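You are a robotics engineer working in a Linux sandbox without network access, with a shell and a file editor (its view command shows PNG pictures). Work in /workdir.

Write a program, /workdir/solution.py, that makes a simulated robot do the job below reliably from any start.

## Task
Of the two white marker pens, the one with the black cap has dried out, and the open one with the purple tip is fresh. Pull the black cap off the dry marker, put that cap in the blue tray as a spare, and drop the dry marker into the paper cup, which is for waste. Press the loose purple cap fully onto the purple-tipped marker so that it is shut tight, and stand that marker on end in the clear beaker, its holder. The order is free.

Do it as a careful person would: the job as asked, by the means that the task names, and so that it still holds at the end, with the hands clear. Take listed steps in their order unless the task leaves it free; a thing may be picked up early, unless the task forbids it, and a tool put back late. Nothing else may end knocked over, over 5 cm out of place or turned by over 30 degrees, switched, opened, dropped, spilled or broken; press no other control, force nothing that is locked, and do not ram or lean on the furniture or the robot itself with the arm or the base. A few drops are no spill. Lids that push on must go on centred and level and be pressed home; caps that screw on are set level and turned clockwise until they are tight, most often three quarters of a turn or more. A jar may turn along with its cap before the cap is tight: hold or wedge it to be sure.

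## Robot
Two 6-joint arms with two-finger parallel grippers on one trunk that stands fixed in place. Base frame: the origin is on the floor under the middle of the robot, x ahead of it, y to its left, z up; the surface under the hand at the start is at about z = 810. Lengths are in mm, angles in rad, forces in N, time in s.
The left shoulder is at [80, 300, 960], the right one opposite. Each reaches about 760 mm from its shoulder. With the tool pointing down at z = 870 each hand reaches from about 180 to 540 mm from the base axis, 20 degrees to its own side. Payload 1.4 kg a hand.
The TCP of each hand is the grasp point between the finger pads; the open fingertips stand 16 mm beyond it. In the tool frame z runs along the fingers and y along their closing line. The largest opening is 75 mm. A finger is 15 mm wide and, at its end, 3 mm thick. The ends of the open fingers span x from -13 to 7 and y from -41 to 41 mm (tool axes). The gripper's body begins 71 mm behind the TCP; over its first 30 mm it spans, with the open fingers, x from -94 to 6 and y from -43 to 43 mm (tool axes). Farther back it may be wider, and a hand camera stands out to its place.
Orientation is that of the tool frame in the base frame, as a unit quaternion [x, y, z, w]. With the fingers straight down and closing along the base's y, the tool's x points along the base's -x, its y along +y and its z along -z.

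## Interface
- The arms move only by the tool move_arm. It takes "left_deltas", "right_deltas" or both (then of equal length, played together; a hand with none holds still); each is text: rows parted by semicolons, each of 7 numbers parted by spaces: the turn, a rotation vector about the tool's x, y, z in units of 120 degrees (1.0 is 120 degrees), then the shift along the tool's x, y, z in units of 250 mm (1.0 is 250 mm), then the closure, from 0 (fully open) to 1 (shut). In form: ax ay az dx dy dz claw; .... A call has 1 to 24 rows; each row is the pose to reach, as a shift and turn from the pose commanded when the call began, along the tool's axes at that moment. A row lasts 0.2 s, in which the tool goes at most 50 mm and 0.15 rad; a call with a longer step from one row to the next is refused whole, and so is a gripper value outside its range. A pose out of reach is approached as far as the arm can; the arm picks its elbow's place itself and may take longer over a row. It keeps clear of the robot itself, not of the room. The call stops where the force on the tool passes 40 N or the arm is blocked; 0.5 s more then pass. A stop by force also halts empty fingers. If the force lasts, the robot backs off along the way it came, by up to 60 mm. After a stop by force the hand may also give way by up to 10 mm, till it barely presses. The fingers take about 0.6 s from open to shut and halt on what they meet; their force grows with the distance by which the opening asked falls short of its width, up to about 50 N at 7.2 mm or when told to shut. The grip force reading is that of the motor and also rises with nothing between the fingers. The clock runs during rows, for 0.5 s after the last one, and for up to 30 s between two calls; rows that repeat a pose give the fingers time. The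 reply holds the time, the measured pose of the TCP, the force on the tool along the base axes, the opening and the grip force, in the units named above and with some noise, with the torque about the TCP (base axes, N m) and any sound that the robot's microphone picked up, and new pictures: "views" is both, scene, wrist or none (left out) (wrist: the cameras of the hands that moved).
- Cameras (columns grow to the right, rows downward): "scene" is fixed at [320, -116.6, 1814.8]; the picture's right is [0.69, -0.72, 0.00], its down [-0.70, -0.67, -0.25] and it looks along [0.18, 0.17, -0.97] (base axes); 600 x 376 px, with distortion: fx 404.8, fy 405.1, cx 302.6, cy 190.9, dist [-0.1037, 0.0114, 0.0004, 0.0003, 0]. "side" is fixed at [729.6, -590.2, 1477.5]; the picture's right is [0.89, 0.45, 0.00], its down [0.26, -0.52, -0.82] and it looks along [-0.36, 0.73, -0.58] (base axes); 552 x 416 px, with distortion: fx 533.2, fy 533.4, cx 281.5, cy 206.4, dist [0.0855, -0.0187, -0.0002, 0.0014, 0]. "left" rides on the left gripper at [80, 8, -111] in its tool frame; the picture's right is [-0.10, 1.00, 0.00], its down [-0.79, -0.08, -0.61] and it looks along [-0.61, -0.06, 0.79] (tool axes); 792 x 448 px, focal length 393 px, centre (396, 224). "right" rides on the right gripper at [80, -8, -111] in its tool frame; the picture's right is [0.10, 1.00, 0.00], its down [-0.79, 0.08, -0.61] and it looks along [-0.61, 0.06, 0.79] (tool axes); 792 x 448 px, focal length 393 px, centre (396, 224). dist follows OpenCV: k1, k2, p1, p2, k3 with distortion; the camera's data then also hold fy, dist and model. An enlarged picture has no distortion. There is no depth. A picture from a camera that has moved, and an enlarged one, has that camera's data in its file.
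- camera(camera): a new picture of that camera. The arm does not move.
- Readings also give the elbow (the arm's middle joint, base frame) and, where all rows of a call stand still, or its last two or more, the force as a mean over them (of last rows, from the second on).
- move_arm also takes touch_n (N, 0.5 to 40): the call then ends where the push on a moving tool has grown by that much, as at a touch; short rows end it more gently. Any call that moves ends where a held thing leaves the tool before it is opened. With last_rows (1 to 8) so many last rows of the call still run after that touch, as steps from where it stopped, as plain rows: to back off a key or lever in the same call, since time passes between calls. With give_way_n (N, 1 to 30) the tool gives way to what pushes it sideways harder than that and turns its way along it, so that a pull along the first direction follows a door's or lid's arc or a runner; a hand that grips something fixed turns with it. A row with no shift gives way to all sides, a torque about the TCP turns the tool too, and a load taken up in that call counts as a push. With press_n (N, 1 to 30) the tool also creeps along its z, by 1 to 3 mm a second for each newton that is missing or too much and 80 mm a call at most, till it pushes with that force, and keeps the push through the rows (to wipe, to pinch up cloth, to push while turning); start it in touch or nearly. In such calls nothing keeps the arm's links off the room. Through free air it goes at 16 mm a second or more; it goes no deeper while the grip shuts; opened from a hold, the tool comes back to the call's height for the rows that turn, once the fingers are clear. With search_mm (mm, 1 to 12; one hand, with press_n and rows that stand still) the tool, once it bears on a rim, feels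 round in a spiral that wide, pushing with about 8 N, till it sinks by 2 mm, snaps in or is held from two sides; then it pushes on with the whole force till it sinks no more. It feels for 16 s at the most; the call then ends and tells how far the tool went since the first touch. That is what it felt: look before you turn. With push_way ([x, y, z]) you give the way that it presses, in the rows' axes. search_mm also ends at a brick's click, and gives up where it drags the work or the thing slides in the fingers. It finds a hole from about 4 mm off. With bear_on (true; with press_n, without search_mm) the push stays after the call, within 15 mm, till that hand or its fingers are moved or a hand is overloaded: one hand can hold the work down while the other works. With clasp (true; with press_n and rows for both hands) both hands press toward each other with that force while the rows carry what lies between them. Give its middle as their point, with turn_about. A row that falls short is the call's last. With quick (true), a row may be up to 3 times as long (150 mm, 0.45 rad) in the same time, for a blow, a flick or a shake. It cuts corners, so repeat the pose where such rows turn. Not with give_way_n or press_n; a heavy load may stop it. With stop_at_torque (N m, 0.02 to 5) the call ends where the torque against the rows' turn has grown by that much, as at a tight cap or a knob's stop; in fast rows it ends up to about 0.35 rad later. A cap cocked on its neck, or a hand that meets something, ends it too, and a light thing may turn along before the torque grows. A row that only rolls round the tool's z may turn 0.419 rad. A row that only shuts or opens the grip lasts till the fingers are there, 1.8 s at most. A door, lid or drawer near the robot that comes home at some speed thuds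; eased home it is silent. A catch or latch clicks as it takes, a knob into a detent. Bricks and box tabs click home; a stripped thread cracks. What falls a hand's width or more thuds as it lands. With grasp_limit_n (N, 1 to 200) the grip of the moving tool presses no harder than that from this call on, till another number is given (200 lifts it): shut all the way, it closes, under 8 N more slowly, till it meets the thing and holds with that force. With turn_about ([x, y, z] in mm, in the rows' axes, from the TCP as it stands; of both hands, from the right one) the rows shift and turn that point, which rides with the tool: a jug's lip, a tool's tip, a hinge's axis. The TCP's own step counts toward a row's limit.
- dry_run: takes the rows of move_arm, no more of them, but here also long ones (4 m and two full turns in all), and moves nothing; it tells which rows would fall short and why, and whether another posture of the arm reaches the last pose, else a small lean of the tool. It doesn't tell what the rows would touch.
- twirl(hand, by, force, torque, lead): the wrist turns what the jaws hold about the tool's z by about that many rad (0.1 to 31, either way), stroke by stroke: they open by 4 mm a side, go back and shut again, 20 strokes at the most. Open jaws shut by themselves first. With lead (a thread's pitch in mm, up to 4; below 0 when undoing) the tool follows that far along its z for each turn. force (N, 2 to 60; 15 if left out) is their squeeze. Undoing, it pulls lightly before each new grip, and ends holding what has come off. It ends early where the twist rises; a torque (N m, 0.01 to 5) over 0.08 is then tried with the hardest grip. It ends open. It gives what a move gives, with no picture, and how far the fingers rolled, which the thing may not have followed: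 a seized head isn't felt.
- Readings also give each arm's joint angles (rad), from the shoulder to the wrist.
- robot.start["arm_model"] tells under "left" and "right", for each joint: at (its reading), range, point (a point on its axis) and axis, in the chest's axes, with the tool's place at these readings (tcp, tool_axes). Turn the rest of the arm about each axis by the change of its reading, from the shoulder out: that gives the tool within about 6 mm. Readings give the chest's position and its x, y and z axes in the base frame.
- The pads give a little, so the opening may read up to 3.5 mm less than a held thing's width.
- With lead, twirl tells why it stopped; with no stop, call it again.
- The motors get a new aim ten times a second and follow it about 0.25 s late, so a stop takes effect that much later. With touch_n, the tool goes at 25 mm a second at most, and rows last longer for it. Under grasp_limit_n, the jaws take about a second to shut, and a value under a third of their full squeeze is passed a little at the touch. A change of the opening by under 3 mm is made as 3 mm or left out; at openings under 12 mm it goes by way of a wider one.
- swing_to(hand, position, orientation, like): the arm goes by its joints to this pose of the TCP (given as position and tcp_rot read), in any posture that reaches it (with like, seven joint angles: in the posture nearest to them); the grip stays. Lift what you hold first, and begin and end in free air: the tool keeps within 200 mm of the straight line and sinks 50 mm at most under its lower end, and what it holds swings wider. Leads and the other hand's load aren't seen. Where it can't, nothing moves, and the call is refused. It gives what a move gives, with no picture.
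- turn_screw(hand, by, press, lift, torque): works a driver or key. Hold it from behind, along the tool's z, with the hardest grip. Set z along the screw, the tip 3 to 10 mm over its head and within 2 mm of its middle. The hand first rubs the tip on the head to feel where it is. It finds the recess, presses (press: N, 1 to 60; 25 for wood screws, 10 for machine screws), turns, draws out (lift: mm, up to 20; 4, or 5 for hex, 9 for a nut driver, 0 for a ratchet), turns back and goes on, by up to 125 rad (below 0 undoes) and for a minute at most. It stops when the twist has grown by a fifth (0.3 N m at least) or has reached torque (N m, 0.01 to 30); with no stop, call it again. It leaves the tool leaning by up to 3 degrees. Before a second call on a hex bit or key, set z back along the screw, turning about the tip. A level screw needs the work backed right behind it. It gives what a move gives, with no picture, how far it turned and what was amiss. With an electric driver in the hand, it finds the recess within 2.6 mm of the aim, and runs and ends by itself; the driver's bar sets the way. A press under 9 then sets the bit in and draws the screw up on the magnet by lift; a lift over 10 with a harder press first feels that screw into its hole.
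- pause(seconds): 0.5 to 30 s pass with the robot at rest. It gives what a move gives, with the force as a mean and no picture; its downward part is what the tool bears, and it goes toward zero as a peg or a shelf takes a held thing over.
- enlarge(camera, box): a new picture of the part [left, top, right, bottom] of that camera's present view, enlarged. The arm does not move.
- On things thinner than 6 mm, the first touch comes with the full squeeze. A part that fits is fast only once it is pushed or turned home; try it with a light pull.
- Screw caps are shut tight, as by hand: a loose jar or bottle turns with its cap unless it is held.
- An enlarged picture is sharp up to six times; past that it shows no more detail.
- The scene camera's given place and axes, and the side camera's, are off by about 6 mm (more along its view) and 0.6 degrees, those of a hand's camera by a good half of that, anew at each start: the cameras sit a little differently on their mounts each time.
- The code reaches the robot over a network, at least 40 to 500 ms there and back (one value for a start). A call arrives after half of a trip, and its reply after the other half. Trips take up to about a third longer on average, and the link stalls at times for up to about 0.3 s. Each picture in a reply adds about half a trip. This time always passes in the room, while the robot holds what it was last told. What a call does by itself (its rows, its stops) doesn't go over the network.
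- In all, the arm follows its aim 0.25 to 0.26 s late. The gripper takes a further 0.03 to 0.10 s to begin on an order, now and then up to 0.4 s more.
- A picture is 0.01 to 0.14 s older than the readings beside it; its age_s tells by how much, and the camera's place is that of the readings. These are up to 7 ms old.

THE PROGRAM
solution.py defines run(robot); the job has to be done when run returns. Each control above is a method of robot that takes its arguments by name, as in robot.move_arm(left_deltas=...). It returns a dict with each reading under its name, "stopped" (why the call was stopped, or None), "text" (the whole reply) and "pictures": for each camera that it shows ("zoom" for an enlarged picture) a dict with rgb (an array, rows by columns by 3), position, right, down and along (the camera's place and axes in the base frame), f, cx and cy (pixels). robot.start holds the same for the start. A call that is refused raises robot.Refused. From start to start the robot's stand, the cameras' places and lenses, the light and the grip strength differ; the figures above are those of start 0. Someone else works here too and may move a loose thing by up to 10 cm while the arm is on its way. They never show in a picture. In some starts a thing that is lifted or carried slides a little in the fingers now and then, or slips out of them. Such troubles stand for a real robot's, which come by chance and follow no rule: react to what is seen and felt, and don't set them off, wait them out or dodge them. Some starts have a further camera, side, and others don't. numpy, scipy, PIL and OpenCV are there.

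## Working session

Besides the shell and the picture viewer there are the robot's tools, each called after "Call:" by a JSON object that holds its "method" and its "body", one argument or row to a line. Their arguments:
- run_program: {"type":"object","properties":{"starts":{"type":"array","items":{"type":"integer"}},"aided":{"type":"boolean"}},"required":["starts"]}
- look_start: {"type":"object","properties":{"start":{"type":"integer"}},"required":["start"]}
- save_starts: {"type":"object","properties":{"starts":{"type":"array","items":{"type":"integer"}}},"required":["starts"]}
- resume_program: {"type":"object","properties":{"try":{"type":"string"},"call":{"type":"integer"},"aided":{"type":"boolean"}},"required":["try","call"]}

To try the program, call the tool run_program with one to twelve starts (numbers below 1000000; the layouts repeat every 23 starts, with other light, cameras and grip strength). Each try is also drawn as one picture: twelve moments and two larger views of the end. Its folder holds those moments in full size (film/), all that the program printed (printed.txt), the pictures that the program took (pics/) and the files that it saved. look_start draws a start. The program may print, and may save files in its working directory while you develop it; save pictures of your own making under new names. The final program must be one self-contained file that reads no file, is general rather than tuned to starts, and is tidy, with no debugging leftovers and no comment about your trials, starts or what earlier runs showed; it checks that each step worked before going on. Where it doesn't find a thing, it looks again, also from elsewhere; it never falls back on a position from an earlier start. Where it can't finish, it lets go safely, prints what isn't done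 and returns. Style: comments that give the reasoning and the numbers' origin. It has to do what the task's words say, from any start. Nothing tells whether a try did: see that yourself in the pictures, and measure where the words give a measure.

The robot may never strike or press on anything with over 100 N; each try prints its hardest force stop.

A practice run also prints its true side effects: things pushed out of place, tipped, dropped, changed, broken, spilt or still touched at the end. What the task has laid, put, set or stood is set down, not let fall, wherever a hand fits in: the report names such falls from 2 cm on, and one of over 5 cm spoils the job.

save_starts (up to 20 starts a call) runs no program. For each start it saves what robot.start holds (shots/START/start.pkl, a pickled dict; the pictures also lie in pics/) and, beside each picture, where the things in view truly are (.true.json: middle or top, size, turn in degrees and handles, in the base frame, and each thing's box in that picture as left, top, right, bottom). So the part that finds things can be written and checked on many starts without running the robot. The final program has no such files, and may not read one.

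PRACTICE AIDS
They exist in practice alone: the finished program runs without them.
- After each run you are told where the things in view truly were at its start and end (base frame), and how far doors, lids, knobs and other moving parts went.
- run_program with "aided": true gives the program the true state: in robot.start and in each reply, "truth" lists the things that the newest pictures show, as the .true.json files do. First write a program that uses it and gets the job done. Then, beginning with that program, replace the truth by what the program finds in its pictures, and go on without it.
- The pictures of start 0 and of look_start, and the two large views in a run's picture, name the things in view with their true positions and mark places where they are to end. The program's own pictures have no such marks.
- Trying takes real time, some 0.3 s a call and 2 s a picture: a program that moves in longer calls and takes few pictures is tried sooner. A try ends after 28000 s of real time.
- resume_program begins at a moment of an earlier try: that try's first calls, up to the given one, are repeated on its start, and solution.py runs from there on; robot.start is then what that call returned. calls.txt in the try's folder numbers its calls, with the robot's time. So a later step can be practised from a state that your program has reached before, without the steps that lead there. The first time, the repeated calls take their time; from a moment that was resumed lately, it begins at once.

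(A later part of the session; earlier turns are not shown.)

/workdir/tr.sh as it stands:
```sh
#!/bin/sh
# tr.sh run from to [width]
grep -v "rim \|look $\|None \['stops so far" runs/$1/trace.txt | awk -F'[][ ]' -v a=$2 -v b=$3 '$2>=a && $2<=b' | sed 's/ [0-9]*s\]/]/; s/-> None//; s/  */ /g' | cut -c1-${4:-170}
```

```bash
cd /workdir && cat src/f_body.py src/e_arm.py
```

```text
# ---------------------------------------------------------------- moving and looking

PLAY = 14.0                       # opening beyond a thing's width that frees it
ALOFT = DESK + VESSELS['beaker'][0] + 18      # a height that clears the tallest thing, with the arm's sag


class Body:
    """The robot's controls in terms of poses, with routes that keep clear of the world."""

    def __init__(self, robot, world):
        self.robot, self.world = robot, world
        self.left, self.right = self.arms = Arm('left', robot.start), Arm('right', robot.start)
        self.cameras = robot.start['pictures']
        self.gains = {camera: white_balance(pic['rgb']) for camera, pic in self.cameras.items()}
        self.overhead = self.cameras['scene']
        self.random = np.random.default_rng(0)
        self.heard = ''                           # the latest sound
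        self.misses = Counter()                   # how often each kind of grasp has failed
        self.room = 50.0                          # kept while travelling: the arm's lag, and its error until calibrated

    def other(self, arm):
        return self.right if arm is self.left else self.left

    def call(self, control, **arguments):
        try:
            reply = getattr(self.robot, control)(**arguments)
        except self.robot.Refused as refusal:
            raise Setback(f'{control} was refused: {refusal}') from refusal
        for arm in self.arms:
            arm.read(reply)
        self.heard = next((line for line in reply['text'].split('\n') if line.startswith('heard')), self.heard)
        return reply

    def resync(self, arm):
        """Rows count from the commanded pose, which a halt leaves uncertain; swing_to sets it outright."""
        arm.command, arm.aim = arm.pose, Aim(arm.reading, np.zeros(6))
        with contextlib.suppress(Setback):
            self.call('swing_to', hand=arm.name, position=arm.reading[:3, 3].tolist(), like=arm.readings,
                      orientation=Rotation.from_matrix(arm.reading[:3, :3]).as_quat().tolist())

    def camera_data(self, camera):
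        if camera in ('left', 'right'):
            return getattr(self, camera).eye()
        return self.overhead if camera == 'scene' else self.cameras[camera]

    def developed(self, camera, pic):
        """A picture with its colours balanced and its camera's place corrected."""
        return {**mounted(pic, camera_pose(self.camera_data(camera))), 'rgb': pic['rgb'] * self.gains[camera]}

    def picture(self, camera):
        return self.developed(camera, self.call('camera', camera=camera)['pictures'][camera])

    def enlarged(self, camera, centre, size):
        """An enlarged picture that holds a square of the given size round a place."""
        data = self.camera_data(camera)
        height, width = data['rgb'].shape[:2]
        right, down, _ = frame(centre - data['position'], data['right']).T
        u = project(data, [centre + (a * right + b * down) * size / 2 for a in (-1, 1) for b in (-1, 1)])
        half = max(np.ptp(u[:, 0]) / width, np.ptp(u[:, 1]) / height, 1 / 6) * np.array([width, height]) / 2
        low, high = np.maximum(u.mean(0) - half, 0), np.minimum(u.mean(0) + half, [width, height])
        if (high - low).min() < 20 or (centre - data['position']) @ data['along'] < 20:
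            raise Setback(f'the {camera} camera does not see the place')
        return self.developed(camera, self.call('enlarge', camera=camera, box=[int(v) for v in (*low, *high)])['pictures']['zoom'])

    def close_up(self, camera, centre, size):
        return View(self.enlarged(camera, centre, size), centre, size)

    def blockers(self):
        return joined(*(arm.balls(arm.pose) for arm in self.arms))

    def play(self, paths):
        """Lead one arm or both through equally long lists of poses."""
        for first in range(0, len(next(iter(paths.values()))), 24):
            parts = {arm: path[first:first + 24] for arm, path in paths.items()}
            aims = {arm: arm.aims(part) for arm, part in parts.items()}
            reply = self.call('move_arm', **{arm.name + '_deltas': arm.rows(aims[arm]) for arm in parts})
            for arm, part in parts.items():
                arm.command, arm.aim = part[-1], aims[arm][-1]
            if reply['stopped'] or 'out of reach' in reply['text']:
                for arm in parts:
                    self.resync(arm)
                if reply['stopped'] or any(apart(arm.pose, part[-1])[0] > 20 for arm, part in parts.items()):
                    self.check_grips()
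                    raise Halted(f"a move ended early: {reply['stopped'] or 'out of reach'}")

    def glide(self, goals, step=25.0, rest=0):
        """Move the commands of one arm or both in straight lines, by step at most in each row."""
        sizes = [apart(arm.command, goal) for arm, goal in goals.items()]
        count = int(max(max(distance / step, 250 * angle / step) for distance, angle in sizes)) + 1
        self.play({arm: [between(arm.command, goal, min((k + 1) / count, 1)) for k in range(count + rest)]
                   for arm, goal in goals.items()})

    def shift(self, arm, shift, step=25.0):
        self.glide({arm: shifted(arm.command, shift)}, step)

    def corrected(self, arm, goal, gain=1.0):
        """The command changed by the way from the measured pose to goal, so that it keeps its lead."""
        turn = rot(gain * rotvec(goal[:3, :3] @ arm.pose[:3, :3].T))
        return pose(turn @ arm.command[:3, :3], arm.command[:3, 3] + gain * (goal[:3, 3] - arm.pose[:3, 3]))

    def settle(self, goals, tolerance=1.5):
        """Take up sag and friction until the readings show the goals; only for hands that touch nothing."""
        for _ in range(6):
            off = {arm: self.corrected(arm, goal, 0.7) for arm, goal in goals.items()
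                   if np.hypot(*np.multiply(apart(arm.pose, goal), (1, 50))) > tolerance}
            if not off:
                return
            if any(apart(command, goals[arm])[0] > 30 for arm, command in off.items()):
                raise Setback('a hand is held back by something')
            self.glide(off, rest=1)

    def reach(self, goals, step=15.0, tolerance=1.5):
        """A short straight move to where the readings show the goals."""
        self.glide({arm: self.corrected(arm, goal) for arm, goal in goals.items()}, step)
        self.settle(goals, tolerance)

    def lower(self, arm, distance):
        """Go down by up to distance, till the hand stops following; the push is then about 3 N."""
        floor, stalled = arm.pose[2, 3] - distance, 0
        for _ in range(int(distance / 3) + 4):
            before = arm.pose[2, 3]
            if before < floor + 1 or stalled == 2:
                break
            self.glide({arm: shifted(arm.command, -3 * UP)}, rest=1)
            # Friction can hold the joints back for one step, but hardly for two.
            stalled = stalled + 1 if before - arm.pose[2, 3] < 1.5 else 0

    def grip(self, arm, opening):
        arm.opening = opening
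        self.play({arm: [arm.command] * 3})

    def seize(self, arm, held):
        """Shut the fingers on a thing (tool frame), and open them again if their gap shows that they have missed it."""
        opening = arm.opening
        self.grip(arm, 0)
        if not held.width - 5 < arm.gap < held.width + 3:         # the pads give by up to 3.5 mm
            self.grip(arm, opening)
            raise Setback(f'the fingers missed the {held.name}')
        arm.held = held

    def release(self, arm):
        self.grip(arm, max(arm.opening, (arm.held.width if arm.held else 2 * RADIUS) + PLAY))
        arm.held = None

    def check_grips(self):
        """Notice things that have slipped out: the fingers read 16 to 18 mm on a barrel or cap."""
        lost = [arm for arm in self.arms if arm.held and arm.gap < 11]
        names = ' and the '.join(arm.held.name for arm in lost)
        for arm in lost:
            arm.held = None
        if lost:
            raise Setback(f'the {names} slipped out of the fingers')

    def solid(self, arm, T=None, held=None):
        """Balls that cover an arm and what it holds."""
        T, held = arm.pose if T is None else T, held or arm.held
        if held:
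            return joined(arm.balls(T, held.width), held.placed(held.rod.moved(T)).balls())
        return arm.balls(T, max(arm.gap, arm.opening))

    def leeway(self, arm):
        """A function that gives an arm's distance from the world and from the other arm at any pose."""
        partner = self.solid(self.other(arm))

        def room(T):
            balls = self.solid(arm, T)
            return min(self.world.clearance(balls), separation(balls, partner))

        return room

    def aloft(self, arm, T):
        """T, raised over the tallest thing if there is room; by the shoulder alone, as the wrist's range is short."""
        room, q = self.leeway(arm), arm.angles(T)
        least = min(self.room, room(T) - 2)
        for swing in np.arange(0.02, 0.6, 0.02):
            higher = arm.chain.tool_at(q - [0, swing, 0, 0, 0, 0])
            if arm.lowest(T) > ALOFT - 4 or room(higher) < least or arm.chain.margin(higher) < 0:
                break
            T = higher
        return T

    def route(self, arm, origin, goal):
        """Poses that lead to goal by straight stretches in joint space, round whatever is in the way."""
        chain, room = arm.chain, self.leeway(arm)
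        start, end = arm.angles(origin), arm.angles(goal)

        def length(a, b):
            # Rows stay well under their limits of 50 mm and 0.15 rad.
            distance, angle = apart(chain.tool_at(a), chain.tool_at(b))
            return max(distance / 28, angle / 0.09, np.abs(a - b).max() / 0.06)

        def stretch(a, b):
            return [chain.tool_at(q) for q in np.linspace(a, b, int(length(a, b)) + 2)[1:]]

        # Near its ends a route need not be roomier than they are.
        ends = [(T, room(T) - 2) for T in (origin, goal)]

        def free(T):
            return room(T) >= min(self.room, *(least + 0.15 * apart(T, near)[0] for near, least in ends))

        def risk(corners):
            """How far the hand dips between the vessels, and a held thing gets to where a fall would be worse."""
            poses = [chain.tool_at(q) for a, b in zip(corners, corners[1:]) for q in np.linspace(a, b, 5)]
            lowest = [arm.lowest(T) for T in poses]
            dip = max(min(lowest[0], lowest[-1], ALOFT) - min(lowest) - 8, 0)
            if not arm.held or self.world.bounds is None:
                return dip
            x, _, z = np.transpose([apply(T, arm.held.centre) for T in poses])
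            towards_edge = min(x[0], x[-1], self.world.bounds[0, 0] + 20) - x.min()
            return dip + max(towards_edge, 0) + (z.max() - max(z[0], z[-1])) / 3

        tries = [[start, end]]
        for spread in np.geomspace(0.04, 0.5, 400):
            shares = np.sort(self.random.uniform(0, 1, self.random.integers(1, 3)))
            vias = [start + t * (end - start) + self.random.normal(0, spread, 6) - [0, spread / 2, 0, 0, 0, 0] for t in shares]
            if all(chain.slack(q) > 0.05 for q in vias):
                tries.append([start, *vias, end])
        # The cheapest free way is taken; 25 mm of risk count like 1 rad, and are only worked out for ways that come up.
        queue = sorted((np.abs(np.diff(corners, axis=0)).sum(), k, False) for k, corners in enumerate(tries))
        while queue:
            cost, k, weighed = heapq.heappop(queue)
            corners = tries[k]
            if not weighed:
                heapq.heappush(queue, (cost + risk(corners) / 25, k, True))
            elif all(free(chain.tool_at(q)) for q in corners[1:-1]):
                stretches = [stretch(a, b) for a, b in zip(corners, corners[1:])]
                if all(free(T) for poses in stretches for T in poses):
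                    return [T for poses in stretches for T in poses + poses[-1:]]
        raise Setback(f'no free way for the {arm.name} arm')

    def travel(self, arm, goal, tolerance=3.0):
        """A longer way leads up, across and down, so that it passes over a vessel even if that is moved meanwhile."""
        if self.leeway(arm)(goal) < 1:
            raise Setback(f'no room for the {arm.name} arm where it is wanted')
        stops = [arm.command, goal]
        if np.linalg.norm((goal - arm.command)[:2, 3]) > 60:
            stops[1:1] = [self.aloft(arm, T) for T in stops]
        self.play({arm: [T for A, B in zip(stops, stops[1:]) if A is not B for T in self.route(arm, A, B)]})
        self.settle({arm: goal}, tolerance)
        self.check_grips()


# ---------------------------------------------------------------- the arms

class Chain:
    """Closed-form kinematics of one arm, with the link sizes of its arm_model.

    Joints: base yaw, shoulder, elbow and wrist pitch in one upright plane, wrist yaw, roll.
    """

    def __init__(self, model, chest):
        base, shoulder, _, elbow, pitch, yaw, roll = np.array(model['point']) + chest
        axes = np.array(model['tool_axes'])
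        tool = frame(axes[2], axes[0])
        centre = roll + tool[:, 2] * ((yaw - roll) @ tool[:, 2])      # where yaw and roll axes cross
        self.foot = np.array([base[0], base[1], shoulder[2]])
        self.offset = np.linalg.norm(shoulder - self.foot)
        self.upper, self.fore = np.linalg.norm(elbow - shoulder), np.linalg.norm(pitch - elbow)
        self.kink = angle_between(elbow - shoulder, pitch - elbow) - model['at'][3]
        self.link = np.linalg.norm(centre - pitch)
        self.tool = tool.T @ (np.array(model['tcp']) + chest - centre)
        limits = np.array(model['range'])[[0, 1, 3, 4, 5, 6]]
        limits[0] = -1.7, 1.7
        limits[2, 0] = 0.1 - self.kink            # stay on the bent side of the stretched elbow
        limits[4] -= np.pi / 2
        self.low, self.high = limits.T
        self.offsets = np.zeros(6)                # the true joint angles less those that the motors read
        self.shift = np.zeros(3)                  # the foot's true place less the given one

    def joints(self, T, stretch=1.06):
        """Joint angles for a pose, None if it is out of reach; the ranges are not checked."""
        x, z = T[:3, 0], T[:3, 2]
        w = T[:3, 3] - T[:3, :3] @ self.tool - self.foot
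        base = math.atan2(w[1], w[0])
        c, s = math.cos(base), math.sin(base)
        pitch = math.atan2(z[0] * c + z[1] * s, z[2]) % (2 * math.pi)
        yaw = math.asin(max(-1.0, min(1.0, z[1] * c - z[0] * s)))
        r = math.hypot(w[0], w[1]) - self.offset - self.link * math.sin(pitch)
        h = w[2] - self.link * math.cos(pitch)
        cosine = (r * r + h * h - self.upper ** 2 - self.fore ** 2) / (2 * self.upper * self.fore)
        if abs(cosine) >= stretch:                # a few mm beyond still count as stretched: the model is no more exact
            return None
        cosine = max(-1.0, min(1.0, cosine))
        bend = math.acos(cosine)
        shoulder = math.atan2(r, h) - math.atan2(self.fore * math.sin(bend), self.upper + self.fore * cosine)
        n = np.array([math.cos(pitch) * c, math.cos(pitch) * s, -math.sin(pitch)])
        roll = math.atan2(-T[:3, 1] @ n, x @ n)
        return np.array([base, shoulder, bend - self.kink, pitch - shoulder - bend + self.kink, yaw, roll])

    def margin(self, T):
        """How far the joint that is nearest to an end of its range is from it."""
        return self.slack(self.joints(T))

    def slack(self, q):
        return -1.0 if q is None else min((q - self.offsets - self.low).min(), (self.high - q + self.offsets).min())

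    def turned(self, T, change):
        """Where the tool goes from T if the joints turn by change."""
        q = self.joints(T, np.inf)
        return self.tool_at(q + change) @ inverse(self.tool_at(q)) @ T

    def true(self, T):
        return self.turned(shifted(T, self.shift), self.offsets)

    def as_read(self, T):
        return shifted(self.turned(T, -self.offsets), -self.shift)

    def tool_at(self, q):
        return self.links(q)[0]

    def links(self, q):
        """The tool's pose, and a point on each joint's axis with that axis."""
        out, side = heading(q[0]), heading(q[0] + math.pi / 2)

        def tilted(angle):
            return math.sin(angle) * out + math.cos(angle) * UP

        pitch = q[1] + q[2] + q[3]
        shoulder = self.foot + self.offset * out
        elbow = shoulder + self.upper * tilted(q[1])
        wrist = elbow + self.fore * tilted(q[1] + q[2] + self.kink)
        centre = wrist + self.link * tilted(pitch)
        n = tilted(pitch + math.pi / 2)
        z = math.cos(q[4]) * tilted(pitch) + math.sin(q[4]) * side
        m = math.cos(q[4]) * side - math.sin(q[4]) * tilted(pitch)
        c, s = math.cos(q[5]), math.sin(q[5])
        R = np.column_stack([c * n + s * m, c * m - s * n, z])
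        return (pose(R, centre + R @ self.tool), np.array([self.foot, shoulder, elbow, wrist, centre, centre]),
                np.array([UP, side, side, side, -n, z]))

    def jacobian(self, q, point):
        _, origins, axes = self.links(q)
        return np.vstack([np.cross(axes, point - origins).T, axes.T])


def finger_points(gap):
    """Points on both fingers (tool frame): wedges that widen from the tip, as pictures of the hand show."""
    points = []
    for z, left, thick in ((16, -6, 3), (8, -14, 4), (0, -22, 5), (-10, -31, 7), (-20, -41, 10),
                           (-30, -50, 15), (-40, -66, 21), (-50, -99, 28), (-62, -99, 28)):
        for x in np.linspace(left, 7, int((7 - left) / 12) + 2):
            for y in (gap / 2 + thick, gap / 2 + 1)[:1 + (thick > 6)]:
                points += [(x, y, z), (x, -y, z)]
    return np.array(points)


def housing_balls(camera_y):
    """Balls (x, y, z, radius; tool frame) that cover the gripper's body, the wrist and the camera."""
    balls = [(x, y, -78, 13) for x in np.linspace(-85, -3, 6) for y in np.linspace(-33, 33, 5)]
    balls += [(-82, 0, -96, 20), (-44, 0, -105, 33), (-44, 0, -135, 33), (-44, 0, -172, 45)]
    balls += [(x, camera_y, -121, 8) for x in range(-10, 75, 12)] + [(88, camera_y, -119, 18)]
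    return np.array(balls, float)


# The pose as it is sent to the robot, and the share of each joint's friction (-1 to 1) that this makes up for.
Aim = namedtuple('Aim', 'pose drag')


class Arm:
    """One arm: its pose and the pose last commanded, both corrected for the joints' offsets, and what it holds."""

    OPEN = 75.0
    # Joint stiffness in N mm/rad, from how the force reading grows with the lag behind the command.
    STIFFNESS = np.array([80.0, 80.0, 80.0, 10.0, 10.0, 10.0]) * 1000
    # The lead in rad that each joint needs before it moves: a little less than its lag in moves to and fro.
    FRICTION = np.array([2.8, 11.5, 7.0, 5.5, 6.0, 4.5]) / 1000

    def __init__(self, name, start):
        self.name = name
        self.side = 1.0 if name == 'left' else -1.0
        self.chain = Chain(start['arm_model'][name], np.array(start['chest position']))
        self.housing = housing_balls(8 * self.side)
        self.read(start)
        self.first = self.command = self.pose
        self.aim = Aim(self.reading, np.zeros(6))
        self.opening = self.OPEN                  # asked for; 0 is a full squeeze
        self.held = None                          # an Item in the tool frame
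        self.camera = start['pictures'][name]
        self.mount = inverse(self.pose) @ camera_pose(self.camera)
        self.fingers = {}

    def read(self, reply):
        if self.name + '_position' in reply:
            self.reading = pose(Rotation.from_quat(reply[self.name + '_tcp_rot']).as_matrix(), reply[self.name + '_position'])
            self.pose = self.chain.true(self.reading)
            self.gap = reply[self.name + '_finger_gap']
            self.readings = reply[self.name + '_joint angles']

    def adjust(self, offsets, shift, mount):
        chain, aim = self.chain, self.chain.as_read(self.command)
        chain.foot, chain.shift, chain.offsets, self.mount = chain.foot + shift - chain.shift, shift, offsets, mount
        self.pose, self.command = chain.true(self.reading), chain.true(aim)

    def angles(self, T):
        q = self.chain.joints(T)
        if q is None:
            raise Setback(f'the {self.name} arm is overstretched')
        return q

    def aims(self, poses):
        """What to send so that the tool follows the poses: each joint leads by its friction in the way that it turns."""
        aims = [self.aim]
        angles = [self.chain.joints(T, np.inf) for T in [self.command, *poses]]
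        for T, change in zip(poses, np.diff(angles, axis=0)):
            drag = np.clip(aims[-1].drag + change / 0.002, -1, 1)
            aims.append(Aim(self.chain.as_read(self.chain.turned(T, drag * self.FRICTION)), drag))
        return aims[1:]

    def rows(self, aims):
        lines = []
        for aim in aims:
            step = inverse(self.aim.pose) @ aim.pose
            row = np.r_[rotvec(step[:3, :3]) / deg(120), step[:3, 3] / 250, 1 - self.opening / self.OPEN]
            lines.append(' '.join(f'{v:.6f}' for v in row))
        return ';'.join(lines)

    def finger_points(self, gap=None):
        gap = round(self.gap if gap is None else gap)
        if gap not in self.fingers:
            self.fingers[gap] = finger_points(gap)
        return self.fingers[gap]

    def hand(self, gap=None):
        """Centres (tool frame) and radii of balls that cover the fingers, which come first, and the hand."""
        fingers = self.finger_points(gap)
        return np.vstack([fingers, self.housing[:, :3]]), np.r_[np.zeros(len(fingers)), self.housing[:, 3]]

    def balls(self, T, gap=None):
        """The same with the hand at T, followed by balls that cover the arm."""
        centres, radii = self.hand(gap)
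        centres = apply(T, centres)
        q = self.chain.joints(T)
        if q is not None:
            _, (_, shoulder, elbow, wrist, centre, _), axes = self.chain.links(q)
            # The forearm begins beside the elbow's axis, and the motor of the wrist's yaw stands out along that joint's.
            root = wrist + rot(-self.chain.kink * axes[2]) @ (elbow - wrist)
            centres = np.vstack([centres, np.linspace(wrist, root, 6), np.linspace(elbow, shoulder, 6)[:3], centre + 57 * axes[4]])
            radii = np.r_[radii, np.full(9, 45.0), 38.0]
        return centres, radii

    def lowest(self, T):
        """Height of the lowest point of the hand and of what it holds."""
        centres, radii = joined(self.hand(), self.held.balls()) if self.held else self.hand()
        return (apply(T, centres)[:, 2] - radii).min()

    def carried(self, T=None):
        """The held thing in the base frame."""
        return self.held.placed(self.held.rod.moved(self.pose if T is None else T))

    def believe(self, rod):
        """Take the held thing to lie at rod (base frame)."""
        self.held = self.held.placed(rod.moved(inverse(self.pose)))

    def eye(self, T=None):
        """The hand camera's data with the hand at T."""
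        return mounted(self.camera, (self.pose if T is None else T) @ self.mount)

    def strained(self, q, point, force):
        """The joint aims under which the soft joints, staying at q, push with force at point."""
        return q + self.chain.jacobian(q, point)[:3].T @ force / self.STIFFNESS
```

```bash
cd /workdir && ./tr.sh 044_start3 110 139 220 | grep -v plan_grasps | head -50; ./tr.sh 044_start3 148 176 400 | grep -v plan_grasps; sed -n 158,178p runs/044_start3/calls.txt | cut -c1-300; ls runs/044_start3/pics | head -80; cat dev/dbg.py
```

```text
[110] measure gap 37.4 aside [-0.03 0.17 -0.87] angle 9.4 fit#43
[119] measure gap 33.9 aside [1.54 0.49 2.61] angle 8.0 fit#45
[128] measure gap 21.4 aside [-0.53 0.19 -2.56] angle 8.3 fit#47
[136] drive 16.00 0 [-0.18 0.26 -1.77] [-0.01 0.02 -0.14] -> 16.53 aside [-0.6 0.5 -4.4] ang 7.7 F [0.3 1.7 0. ] [ 1.5 -0.6 -1. ]
[137] drive 15.00 2 [-0.18 0.26 -1.77] [-0.01 0.02 -0.14] -> 14.42 aside [ 0.3 0.9 -3.6] ang 7.6 F [ 2. -2.6 -1.9] [-3.6 3.5 0.3]
[138] drive 13.50 2.50 0.00 [-0.01 0.02 -0.14] [ 0.15 -0.22 1.48] -> 5.35 aside [2.3 1.3 1.1] ang 6.6 F [-2.9 -3.1 -4.4] [-0.8 2.2 2. ]
[139] drive 13.50 2.50 0.00 [-0.01 0.02 -0.14] [ 0.31 -0.43 2.95] -> 4.14 aside [2.6 1.3 2.2] ang 6.7 F [ 1.7 -0.1 -3.7] [0.1 0.5 4.2]
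[150] drive -9.39 11.00 !! a move ended early: out of reach
[153] drive 0 0 -> -12.71 aside [2.1 1.3 0.4] ang 2.1 F [ 11.8 -11.6 -1.8] [-7.5 9.6 3.5]
[154] drive -12.71 -3 -> -10.86 aside [ 1.4 1. -0.4] ang 1.3 F [ 2.7 -15.9 -4. ] [-6.3 8.8 3.7]
[155] drive -10.86 -3 -> -10.84 aside [ 1.4 1. -0.4] ang 1.6 F [ 3.8 -15.3 -2.8] [-7.1 7.9 2.8]
[158] drive -12.71 0 -> -12.47 aside [1.8 1.1 0.4] ang 1.7 F [15.7 -7.8 -3. ] [-7.7 11. 2.2]
[158] holds -> True 
[159] drive -15.27 8 -> -16.77 aside [3.1 1.7 1.6] ang 1.9 F [ 18. -16.8 -6.2] [-14.3 20. 6.5]
[162] drive -18.52 13 !! a move ended early: out of reach
[163] drive 0 0 -> -17.28 aside [3.1 1.8 0.8] ang 2.2 F [ 11.4 -19.3 -6.6] [-16.9 21.1 5. ]
[163] plan_insertion left purple marker+ [14.3 -0.6 36.7] [-0.67 -0.01 -0.75] beaker 
[163] hand_over left right
[164] grip left 32.00 31.9 [428.33 57.29 922.92]
[168] find_tray -> [556. 436. 880.] [126. 88.] 
[169] /look cup:[622. 112. 922.] beaker:[ 611. -181. 940.] tray:[556. 436. 880.] [126. 88.] black marker:black marker+ [471.6 130.8 818.9] [-0. -1. 0.] fit#49
[169] plan_insertion right purple marker+ [41.9 7.4 7.3] [ 0.99 0.01 -0.13] beaker 
[169] put_aside right
[169] plan_laying right purple marker+ [41.9 7.4 7.3] [ 0.99 0.01 -0.13] [14: [468.37 10. 810. ] .. [ 508.37 -120. 810. ]] 810.00 -> [8: T[485.5 -28.2 838. ] z[ 0.18 0.1 -0.98] x[-0.85 -0.49 -0.21] .. T[456. 25.3 838.3] z[-0. 0. -1.] x[ 0.87 -0.5 0. ]] 
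[169] stand_by left
[169] route n 6 from [380. 94. 933.] to [380. 95. 998.] xmin 369 zmax 998 low 908
[169] route n 37 from [380. 95. 998.] to [181. 509. 975.] xmin 181 zmax 1044 low 948
[170] TEXT stopped in row 24 (left hand): the arm was blocked (hand on the other arm); the commanded pose is now the measured one ['stopped in row 24 (left hand): the arm was blocked (hand on the other arm); the commanded pose is now the measured one']
[171] travel left T[181.2 509. 975. ] z[ 0.09 0.15 -0.98] x[-0.49 -0.85 -0.17] !! a move ended early: stopped in row 24 (left hand): the arm was blocked (hand on the other arm); the commanded pose is now the measured one
[171] /stand_by !! a move ended early: stopped in row 24 (left hand): the arm was blocked (hand on the other arm); the commanded pose is now the measured one
[171] /put_aside !! a move ended early: stopped in row 24 (left hand): the arm was blocked (hand on the other arm); the commanded pose is now the measured one
[171] PRINT Setback: a move ended early: stopped in row 24 (left hand): the arm was blocked (hand on the other arm); the commanded pose is now the measured one
[171] recover 
[175] /look tray:[556. 436. 880.] [126. 88.] black marker:black marker+ [471.6 130.8 818.9] [-0. -1. 0.] cup:[622. 112. 922.] beaker:[ 611. -181. 940.] fit#49
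[175] plan_insertion right purple marker+ [41.9 7.4 7.3] [ 0.99 0.01 -0.13] beaker 
[175] put_aside right
[175] plan_laying right purple marker+ [41.9 7.4 7.3] [ 0.99 0.01 -0.13] [14: [468.37 10. 810. ] .. [ 508.37 -120. 810. ]] 810.00 -> [8: T[485.5 -28.2 838. ] z[ 0.18 0.1 -0.98] x[-0.85 -0.49 -0.21] .. T[456. 25.3 838.3] z[-0. 0. -1.] x[ 0.87 -0.5 0. ]] 
[175] stand_by left
[175] route n 20 from [ 415. 197. 1004.] to [181. 509. 975.] xmin 181 zmax 1054 low 955
[176] travel left T[181.2 509. 975. ] z[ 0.09 0.15 -0.98] x[-0.49 -0.85 -0.17] off 7.2
[176] route n 31 from [ 436. 202. 1008.] to [474. -26. 986.] xmin 436 zmax 1008 low 959
[176] route n 6 from [474. -26. 986.] to [468. -30. 874.] xmin 468 zmax 986 low 861
158 333.9 s camera
159 334.5 s enlarge
160 335.1 s enlarge
161 335.7 s enlarge
162 343.2 s move_arm
163 344.1 s camera
164 344.9 s enlarge
165 345.6 s enlarge
166 351.9 s move_arm
167 357.6 s move_arm
168 361.0 s move_arm
169 362.2 s move_arm
170 363.5 s move_arm
171 364.7 s move_arm
172 365.9 s move_arm
173 367.2 s move_arm
174 368.4 s move_arm
175 369.8 s move_arm
176 371.2 s move_arm
177 372.4 s move_arm
178 373.6 s move_arm
000_left.json
000_left.png
000_right.json
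000_right.png
000_scene.json
000_scene.png
000_side.json
000_side.png
007_scene.json
007_scene.png
008_zoom.json
008_zoom.png
009_zoom.json
009_zoom.png
010_zoom.json
010_zoom.png
011_zoom.json
011_zoom.png
012_zoom.json
012_zoom.png
014_zoom.json
014_zoom.png
015_zoom.json
015_zoom.png
019_left.json
019_left.png
024_left.json
024_left.png
030_left.json
030_left.png
033_left.json
033_left.png
037_left.json
037_left.png
046_right.json
046_right.png
050_right.json
050_right.png
056_right.json
056_right.png
061_right.json
061_right.png
064_right.json
064_right.png
068_scene.json
068_scene.png
069_zoom.json
069_zoom.png
070_zoom.json
070_zoom.png
071_zoom.json
071_zoom.png
072_zoom.json
072_zoom.png
073_zoom.json
073_zoom.png
074_zoom.json
074_zoom.png
075_zoom.json
075_zoom.png
079_scene.json
079_scene.png
080_zoom.json
080_zoom.png
084_scene.json
084_scene.png
085_zoom.json
085_zoom.png
086_zoom.json
086_zoom.png
088_zoom.json
088_zoom.png
092_scene.json
092_scene.png
093_zoom.json
093_zoom.png
098_scene.json
098_scene.png
099_zoom.json
099_zoom.png
import pickle
np.set_printoptions(precision=2, suppress=True, linewidth=170)
SHOTS = []
_fit, _keep, _LAST = fit_rod, Outline.keep, {}
def _keep2(self, mask): _keep(self, mask); _LAST['o'] = self
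Outline.keep = _keep2
def fit_rod(view, shape, guess, doubt, blockers=None):
    _LAST['o'] = None
    fit = _fit(view, shape, guess, doubt, blockers); size = 320
    if getattr(fit_rod, 'loud', 0): log('      fit', fit.quality, fit.rod)
    if not hasattr(view, 'drawn'):
        view.drawn = cv2.resize(np.clip(view.rgb, 0, 255).astype(np.uint8), (size, size), interpolation=cv2.INTER_AREA); view.n = len(SHOTS); view.k = 0; SHOTS.append(1)
    im = view.drawn; k = size / view.rgb.shape[0]; c = [(0, 255, 0), (255, 0, 0), (0, 160, 255), (255, 200, 0)][view.k % 4]
    if _LAST['o'] is not None:
        for u in view.pixels(_LAST['o'].points(fit.rod)):
            cv2.circle(im, tuple((((u + .5) * k - .5) * 16).astype(int).tolist()), 8, c, -1, cv2.LINE_AA, 4)
    cv2.putText(im, '%.2f' % fit.quality, (2 + 45 * view.k, size - 6), 0, .5, c, 1); view.k += 1
    cv2.imwrite('fit%03d.png' % view.n, im[:, :, ::-1])
    return fit
def prepare(robot):
    pics = robot.start.setdefault('pictures', {})
    for c in ('scene', 'left', 'right'):
        if c not in pics: pics[c] = robot.camera(camera=c)['pictures'][c]

import time, builtins
TRACE = open('trace.txt', 'w'); CALLS = [0]; T0 = time.time(); TRUTH = {}
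def log(*a): builtins.print('[%d %.0fs]' % (CALLS[0], time.time() - T0), *a, file=TRACE, flush=True)
def print(*a): builtins.print('[%d]' % CALLS[0], *a); log('PRINT', *a)
_call = Body.call
def _call2(self, control, **kw):
    CALLS[0] += 1
    r = _call(self, control, **kw)
    for a in self.arms:
        if a.name + '_contact_force' in r: a.load = np.array(r[a.name + '_contact_force'])
    odd = [l for l in r['text'].split('\n') if not l.startswith(('left', 'right', 'clock', 'chest', 'stops so far')) and l.strip() and 'picture' not in l]
    if control == 'move_arm' and (odd or r['stopped']): log('  TEXT', r['stopped'], odd)
    if r.get('truth'): TRUTH['t'] = r['truth']
    return r
Body.call = _call2
def brief(x):
    if isinstance(x, Arm): return x.name
    if isinstance(x, Item): return '%s%s %s %s' % (x.name, '+' if x.capped and x.barrel else '', x.rod.point.round(1), x.rod.axis.round(2))
    if isinstance(x, Grasp): return 'grasp(%s turn %.0f lean %.0f s %.0f o %d)' % (x.arm.name, np.degrees(x.turn), np.degrees(x.lean), x.spot, x.opening)
    if isinstance(x, Vessel): return str(x.centre.round(1))
    if isinstance(x, Tray): return '%s %s' % (x.centre.round(), x.half.round())
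    if isinstance(x, np.ndarray): return ('T%s z%s x%s' % (x[:3, 3].round(1), x[:3, 2].round(2), x[:3, 0].round(2))) if x.shape == (4, 4) else str(x.round(2)) if x.size < 7 else '..'
    if isinstance(x, float): return '%.2f' % x
    if isinstance(x, (str, int, bool, np.bool_, type(None))): return str(x)
    if isinstance(x, dict) and 'rgb' in x: return ''
    if isinstance(x, dict): return ' '.join('%s:%s' % (brief(k), brief(v)) for k, v in x.items())
    if isinstance(x, list) and x: return '[%d: %s .. %s]' % (len(x), brief(x[0]), brief(x[-1]))
    return ''
DEPTH = [0]
def traced(owner, name, after=None):
    f = owner[name] if isinstance(owner, dict) else getattr(owner, name)
    def g(*a, **k):
        pad = '  ' * DEPTH[0]; head = name + ' ' + ' '.join(filter(None, map(brief, a)))
        if isinstance(a[0], Job): log(pad + head); head = '/' + name
        DEPTH[0] += 1
        try: r = f(*a, **k)
        except Setback as e: log(pad + head, '!!', e); raise
        finally: DEPTH[0] -= 1
        if head[0] != '/' or after: log(pad + head, '->', brief(r), after(*a) if after else '')
        return r
    if isinstance(owner, dict): owner[name] = g
    else: setattr(owner, name, g)
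for n in ('pick', 'deliver', 'put_aside', 'shut', 'uncap', 'take_barrel', 'stand_by', 'confirm', 'hand_over', 'untangle', 'bring_together', 'relocate', 'recover', 'peer'): traced(Job, n)
traced(Job, 'locate_held', lambda j, a: brief(a.held) + ' fit#%d' % (len(SHOTS) - 1))
traced(globals(), 'find_tray'); traced(Lookout, 'tray_unmoved'); traced(Lookout, 'edges_within'); traced(Lookout, 'occupied')
Job.ROUNDS = 24
traced(Job, 'look', lambda j: brief(j.world.things) + ' fit#%d' % len(SHOTS))
for n in ('plan_grasps', 'plan_insertion', 'plan_laying', 'plan_meeting', 'plan_vantage'): traced(globals(), n)
traced(Body, 'travel', lambda b, a, T, *_: 'off %.1f' % apart(a.pose, T)[0])
traced(Body, 'lower', lambda b, a, d: '%s lag %s F %s' % (a.pose[:3, 3], (a.pose - a.command)[:3, 3], a.load[:3]))
traced(Body, 'grip', lambda b, a, o: '%s %s' % (a.gap, a.pose[:3, 3]))
traced(Lookout, 'sight', lambda *a: 'fit#%d' % (len(SHOTS) - 1))
traced(Coupling, 'measure', lambda c: 'gap %.1f aside %s angle %.1f fit#%d' % (*c.misfit(), np.degrees(angle_between(c.pen.carried().rod.axis, c.cap.carried().rod.axis)), len(SHOTS) - 1))
traced(Coupling, 'drive', lambda c, *a: 'aside %s ang %.1f F %s %s' % (c.misfit()[1].round(1), np.degrees(angle_between(c.pen.carried().rod.axis, c.cap.carried().rod.axis)), c.pen.load[:3], c.cap.load[:3]))
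for n in ('enter', 'holds', 'pull'): traced(Coupling, n)
_rim = fit_rim
def fit_rim(pic, guess, radius):
    r = _rim(pic, guess, radius); log('      rim', radius, r[0], 'clarity %.2f warmth %.2f' % r[1:]); return r
_solve = Calibration.solve
def _solve2(self):
    _solve(self); m = np.linalg.norm(self.misses(self.unknowns), axis=1)
    log('   solve n=%d rms %.2f max %.1f' % (len(m), np.sqrt(np.mean(m ** 2)), m.max()), *[np.r_[np.degrees(a.chain.offsets), a.chain.shift].round(1) for a in self.body.arms], 'fit#%d' % len(SHOTS))
Calibration.solve = _solve2
traced(Job, 'calibrate')
_route = Body.route
def _route2(self, arm, origin, goal):
    r = _route(self, arm, origin, goal)
    low = min((c[:, 2] - d).min() for c, d in (self.solid(arm, T) for T in r))
    c = np.array([arm.carried(T).centre if arm.held else T[:3, 3] for T in [origin] + r]); log('      route n %d from %s to %s xmin %.0f zmax %.0f low %.0f' % (len(r), c[0].round(), c[-1].round(), c[:, 0].min(), c[:, 2].max(), low))
    return r
Body.route = _route2
```

```bash
cd /workdir && cat tr.sh; wc -l runs/044_start3/calls.txt; tail -3 runs/044_start3/calls.txt; grep -n swing runs/044_start3/calls.txt; ls runs/044_start3/pics | grep png | tr '\n' ' '; ls runs/044_start3 runs/044_start3/film | tr '\n' ' '; head -40 runs/044_start3/trace.txt | cut -c1-200
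```

```text
#!/bin/sh
# tr.sh run from to [width]
grep -v "rim \|look $\|None \['stops so far" runs/$1/trace.txt | awk -F'[][ ]' -v a=$2 -v b=$3 '$2>=a && $2<=b' | sed 's/ [0-9]*s\]/]/; s/-> None//; s/  */ /g' | cut -c1-${4:-170}
364 runs/044_start3/calls.txt
362 704.9 s enlarge
363 705.5 s enlarge
364 706.0 s enlarge
210:210 424.1 s swing_to
211:211 425.2 s swing_to
000_left.png 000_right.png 000_scene.png 000_side.png 007_scene.png 008_zoom.png 009_zoom.png 010_zoom.png 011_zoom.png 012_zoom.png 014_zoom.png 015_zoom.png 019_left.png 024_left.png 030_left.png 033_left.png 037_left.png 046_right.png 050_right.png 056_right.png 061_right.png 064_right.png 068_scene.png 069_zoom.png 070_zoom.png 071_zoom.png 072_zoom.png 073_zoom.png 074_zoom.png 075_zoom.png 079_scene.png 080_zoom.png 084_scene.png 085_zoom.png 086_zoom.png 088_zoom.png 092_scene.png 093_zoom.png 098_scene.png 099_zoom.png 101_scene.png 102_zoom.png 103_zoom.png 104_zoom.png 107_zoom.png 118_scene.png 119_zoom.png 120_zoom.png 129_zoom.png 133_zoom.png 134_zoom.png 143_zoom.png 144_zoom.png 152_zoom.png 153_zoom.png 194_scene.png 195_zoom.png 196_zoom.png 197_zoom.png 201_scene.png 202_zoom.png 203_zoom.png 229_scene.png 230_zoom.png 231_zoom.png 232_zoom.png 233_zoom.png 237_scene.png 238_zoom.png 239_zoom.png 243_scene.png 244_zoom.png 245_zoom.png 246_zoom.png 255_scene.png 256_zoom.png 257_zoom.png 258_zoom.png 259_zoom.png 262_scene.png 263_zoom.png 264_zoom.png 267_scene.png 268_zoom.png 269_zoom.png 270_zoom.png 273_zoom.png 282_scene.png 283_zoom.png 284_zoom.png 285_zoom.png 289_zoom.png 291_scene.png 292_zoom.png 307_scene.png 308_zoom.png 309_zoom.png 310_zoom.png 311_zoom.png 314_scene.png 315_zoom.png 319_scene.png 320_zoom.png 321_zoom.png 322_zoom.png 326_zoom.png 335_scene.png 336_zoom.png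 337_zoom.png 344_zoom.png 348_zoom.png 355_scene.png 356_zoom.png 359_scene.png 360_left.png 370_scene.png 371_zoom.png 372_zoom.png 376_zoom.png 378_scene.png 379_zoom.png 380_scene.png 381_zoom.png 384_zoom.png 386_scene.png 387_zoom.png 398_scene.png 399_zoom.png 400_zoom.png 401_zoom.png 402_scene.png 403_zoom.png 404_zoom.png 405_zoom.png 406_zoom.png runs/044_start3: calls.txt film film.png fit000.png fit001.png fit002.png fit003.png fit004.png fit005.png fit006.png fit007.png fit008.png fit009.png fit010.png fit011.png fit012.png fit013.png fit014.png fit015.png fit016.png fit017.png fit018.png fit019.png fit020.png fit021.png fit022.png fit023.png fit024.png fit025.png fit026.png fit027.png fit028.png fit029.png fit030.png fit031.png fit032.png fit033.png fit034.png fit035.png fit036.png fit037.png fit038.png fit039.png fit040.png fit041.png fit042.png fit043.png fit044.png fit045.png fit046.png fit047.png fit048.png fit049.png fit050.png fit051.png fit052.png fit053.png fit054.png fit055.png fit056.png fit057.png fit058.png fit059.png fit060.png fit061.png fit062.png fit063.png fit064.png pics printed.txt solution.py trace.txt  runs/044_start3/film: 00_0s.png 01_56s.png 02_103s.png 03_185s.png 04_220s.png 05_328s.png 06_410s.png 07_529s.png 08_550s.png 09_620s.png 10_662s.png 11_706s.png [1 2s]       route n 20 from [396. 300. 975.] to [180. 508. 975.] xmin 180 zmax 993 low 958
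[2 8s] travel left T[179.9 507.8 975. ] z[ 0.09  0.15 -0.98] x[-0.49 -0.85 -0.17] -> None off 0.9
[3 10s]       route n 19 from [ 398. -301.  975.] to [ 180. -508.  975.] xmin 180 zmax 984 low 958
[4 15s] travel right T[ 179.9 -507.8  975. ] z[ 0.09 -0.15 -0.98] x[-0.49  0.85 -0.17] -> None off 2.4
[4 15s] calibrate 
[4 15s]   look 
[4 15s]     stand_by left
[4 15s]     stand_by right
[6 17s]       rim 44.0 [630. 107. 922.] clarity 0.73 warmth 0.15
[7 18s]     edges_within [630. 107. 922.] -> 380 
[8 19s]       rim 50.0 [ 572. -177.  940.] clarity 0.52 warmth -0.01
[9 20s]     edges_within [ 572. -177.  940.] -> 89 
[9 20s]     find_tray  -> [563. 431. 880.] [ 90. 127.] 
[12 38s]   /look -> None cup:[630. 107. 922.] beaker:[ 572. -177.  940.] tray:[563. 431. 880.] [ 90. 127.] black marker:black marker+ [479.5 125.8 819. ] [ 0. -1. -0.] purple marker:purple marker [ 51
[12 41s]       route n 32 from [180. 508. 975.] to [ 517.  144. 1029.] xmin 180 zmax 1029 low 961
[14 52s]   travel left T[ 516.5  144.4 1029. ] z[ 0.34 -0.23 -0.91] x[ 0.15  0.97 -0.19] -> None off 2.4
[15 58s]    solve n=8 rms 0.12 max 0.2 [ 0.1 -0.  -0.  -1.2  0.7  0.1 -4.4 -2.9  0.5] [0. 0. 0. 0. 0. 0. 0. 0. 0.] fit#6
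[15 58s]       rim 44.0 [625.69 107.07 922.  ] clarity 0.46 warmth 0.15
[15 58s]       rim 50.0 [ 563.85 -179.51  940.  ] clarity 0.44 warmth -0.08
[15 58s]    solve n=10 rms 0.29 max 0.4 [ 0.2  0.1  0.1 -0.8  0.6 -0.2 -2.  -2.7  1. ] [0. 0. 0. 0. 0. 0. 0. 0. 0.] fit#6
[15 59s]       route n 40 from [ 518.  143. 1031.] to [ 366.  147. 1005.] xmin 366 zmax 1031 low 959
[15 59s]       route n 5 from [ 366.  147. 1005.] to [369. 147. 941.] xmin 366 zmax 1005 low 888
[17 74s]   travel left T[368.7 147.2 940.7] z[ 0.1  -0.76 -0.64] x[-0.77 -0.46  0.44] -> None off 1.5
[18 76s]    solve n=13 rms 0.33 max 0.6 [ 0.3  0.2  0.2 -0.9  0.1  0.3 -1.6 -2.8  3.1] [0. 0. 0. 0. 0. 0. 0. 0. 0.] fit#9
[18 76s]       rim 44.0 [617.8  121.08 922.  ] clarity 0.06 warmth -0.09
[18 76s]       rim 50.0 [ 569.02 -173.9   940.  ] clarity 0.53 warmth -0.02
[18 76s]    solve n=14 rms 0.44 max 1.0 [ 0.3  0.2  0.2 -1.   0.3  0.3 -2.2 -3.   3.1] [0. 0. 0. 0. 0. 0. 0. 0. 0.] fit#9
[18 76s]       route n 5 from [368. 147. 942.] to [ 367.  147. 1000.] xmin 367 zmax 1000 low 905
[18 76s]       route n 47 from [ 367.  147. 1000.] to [ 365.  -23. 1041.] xmin 365 zmax 1044 low 960
[21 92s]   travel left T[ 364.9  -22.9 1040.7] z[ 0.84  0.11 -0.53] x[0.37 0.6  0.71] -> None off 1.4
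[22 95s]    solve n=17 rms 0.57 max 1.3 [ 0.2  0.3  0.7 -1.1 -0.2  0.3  0.3 -1.6  4.9] [0. 0. 0. 0. 0. 0. 0. 0. 0.] fit#12
[22 95s]       rim 50.0 [ 565.93 -176.16  940.  ] clarity 0.51 warmth -0.01
[22 96s]    solve n=18 rms 0.67 max 1.8 [ 0.3  0.1  0.8 -1.  -0.4  0.3  1.2 -1.3  3.6] [0. 0. 0. 0. 0. 0. 0. 0. 0.] fit#12
[22 96s]       route n 18 from [ 367.  -20. 1037.] to [ 407.   52. 1012.] xmin 367 zmax 1038 low 955
[22 96s]       route n 2 from [ 407.   52. 1012.] to [408.  51. 997.] xmin 407 zmax 1012 low 942
[23 103s]   travel left T[408.1  51.1 996.5] z[ 0.72 -0.41 -0.56] x[0.64 0.69 0.33] -> None off 2.5
[24 105s]    solve n=21 rms 0.72 max 1.9 [ 0.2  0.2  0.8 -1.2 -0.4  0.1  0.9 -0.6  5.4] [0. 0. 0. 0. 0. 0. 0. 0. 0.] fit#15
[24 105s]       rim 50.0 [ 569.53 -170.88  940.  ] clarity 0.50 warmth -0.01
[24 106s]    solve n=22 rms 0.93 max 2.6 [ 0.1  0.3  0.8 -1.2 -0.4  0.   0.8  0.2  5.8] [0. 0. 0. 0. 0. 0. 0. 0. 0.] fit#15
[24 106s]       route n 2 from [407.  51. 997.] to [ 406.   52. 1013.] xmin 406 zmax 1013 low 956
```

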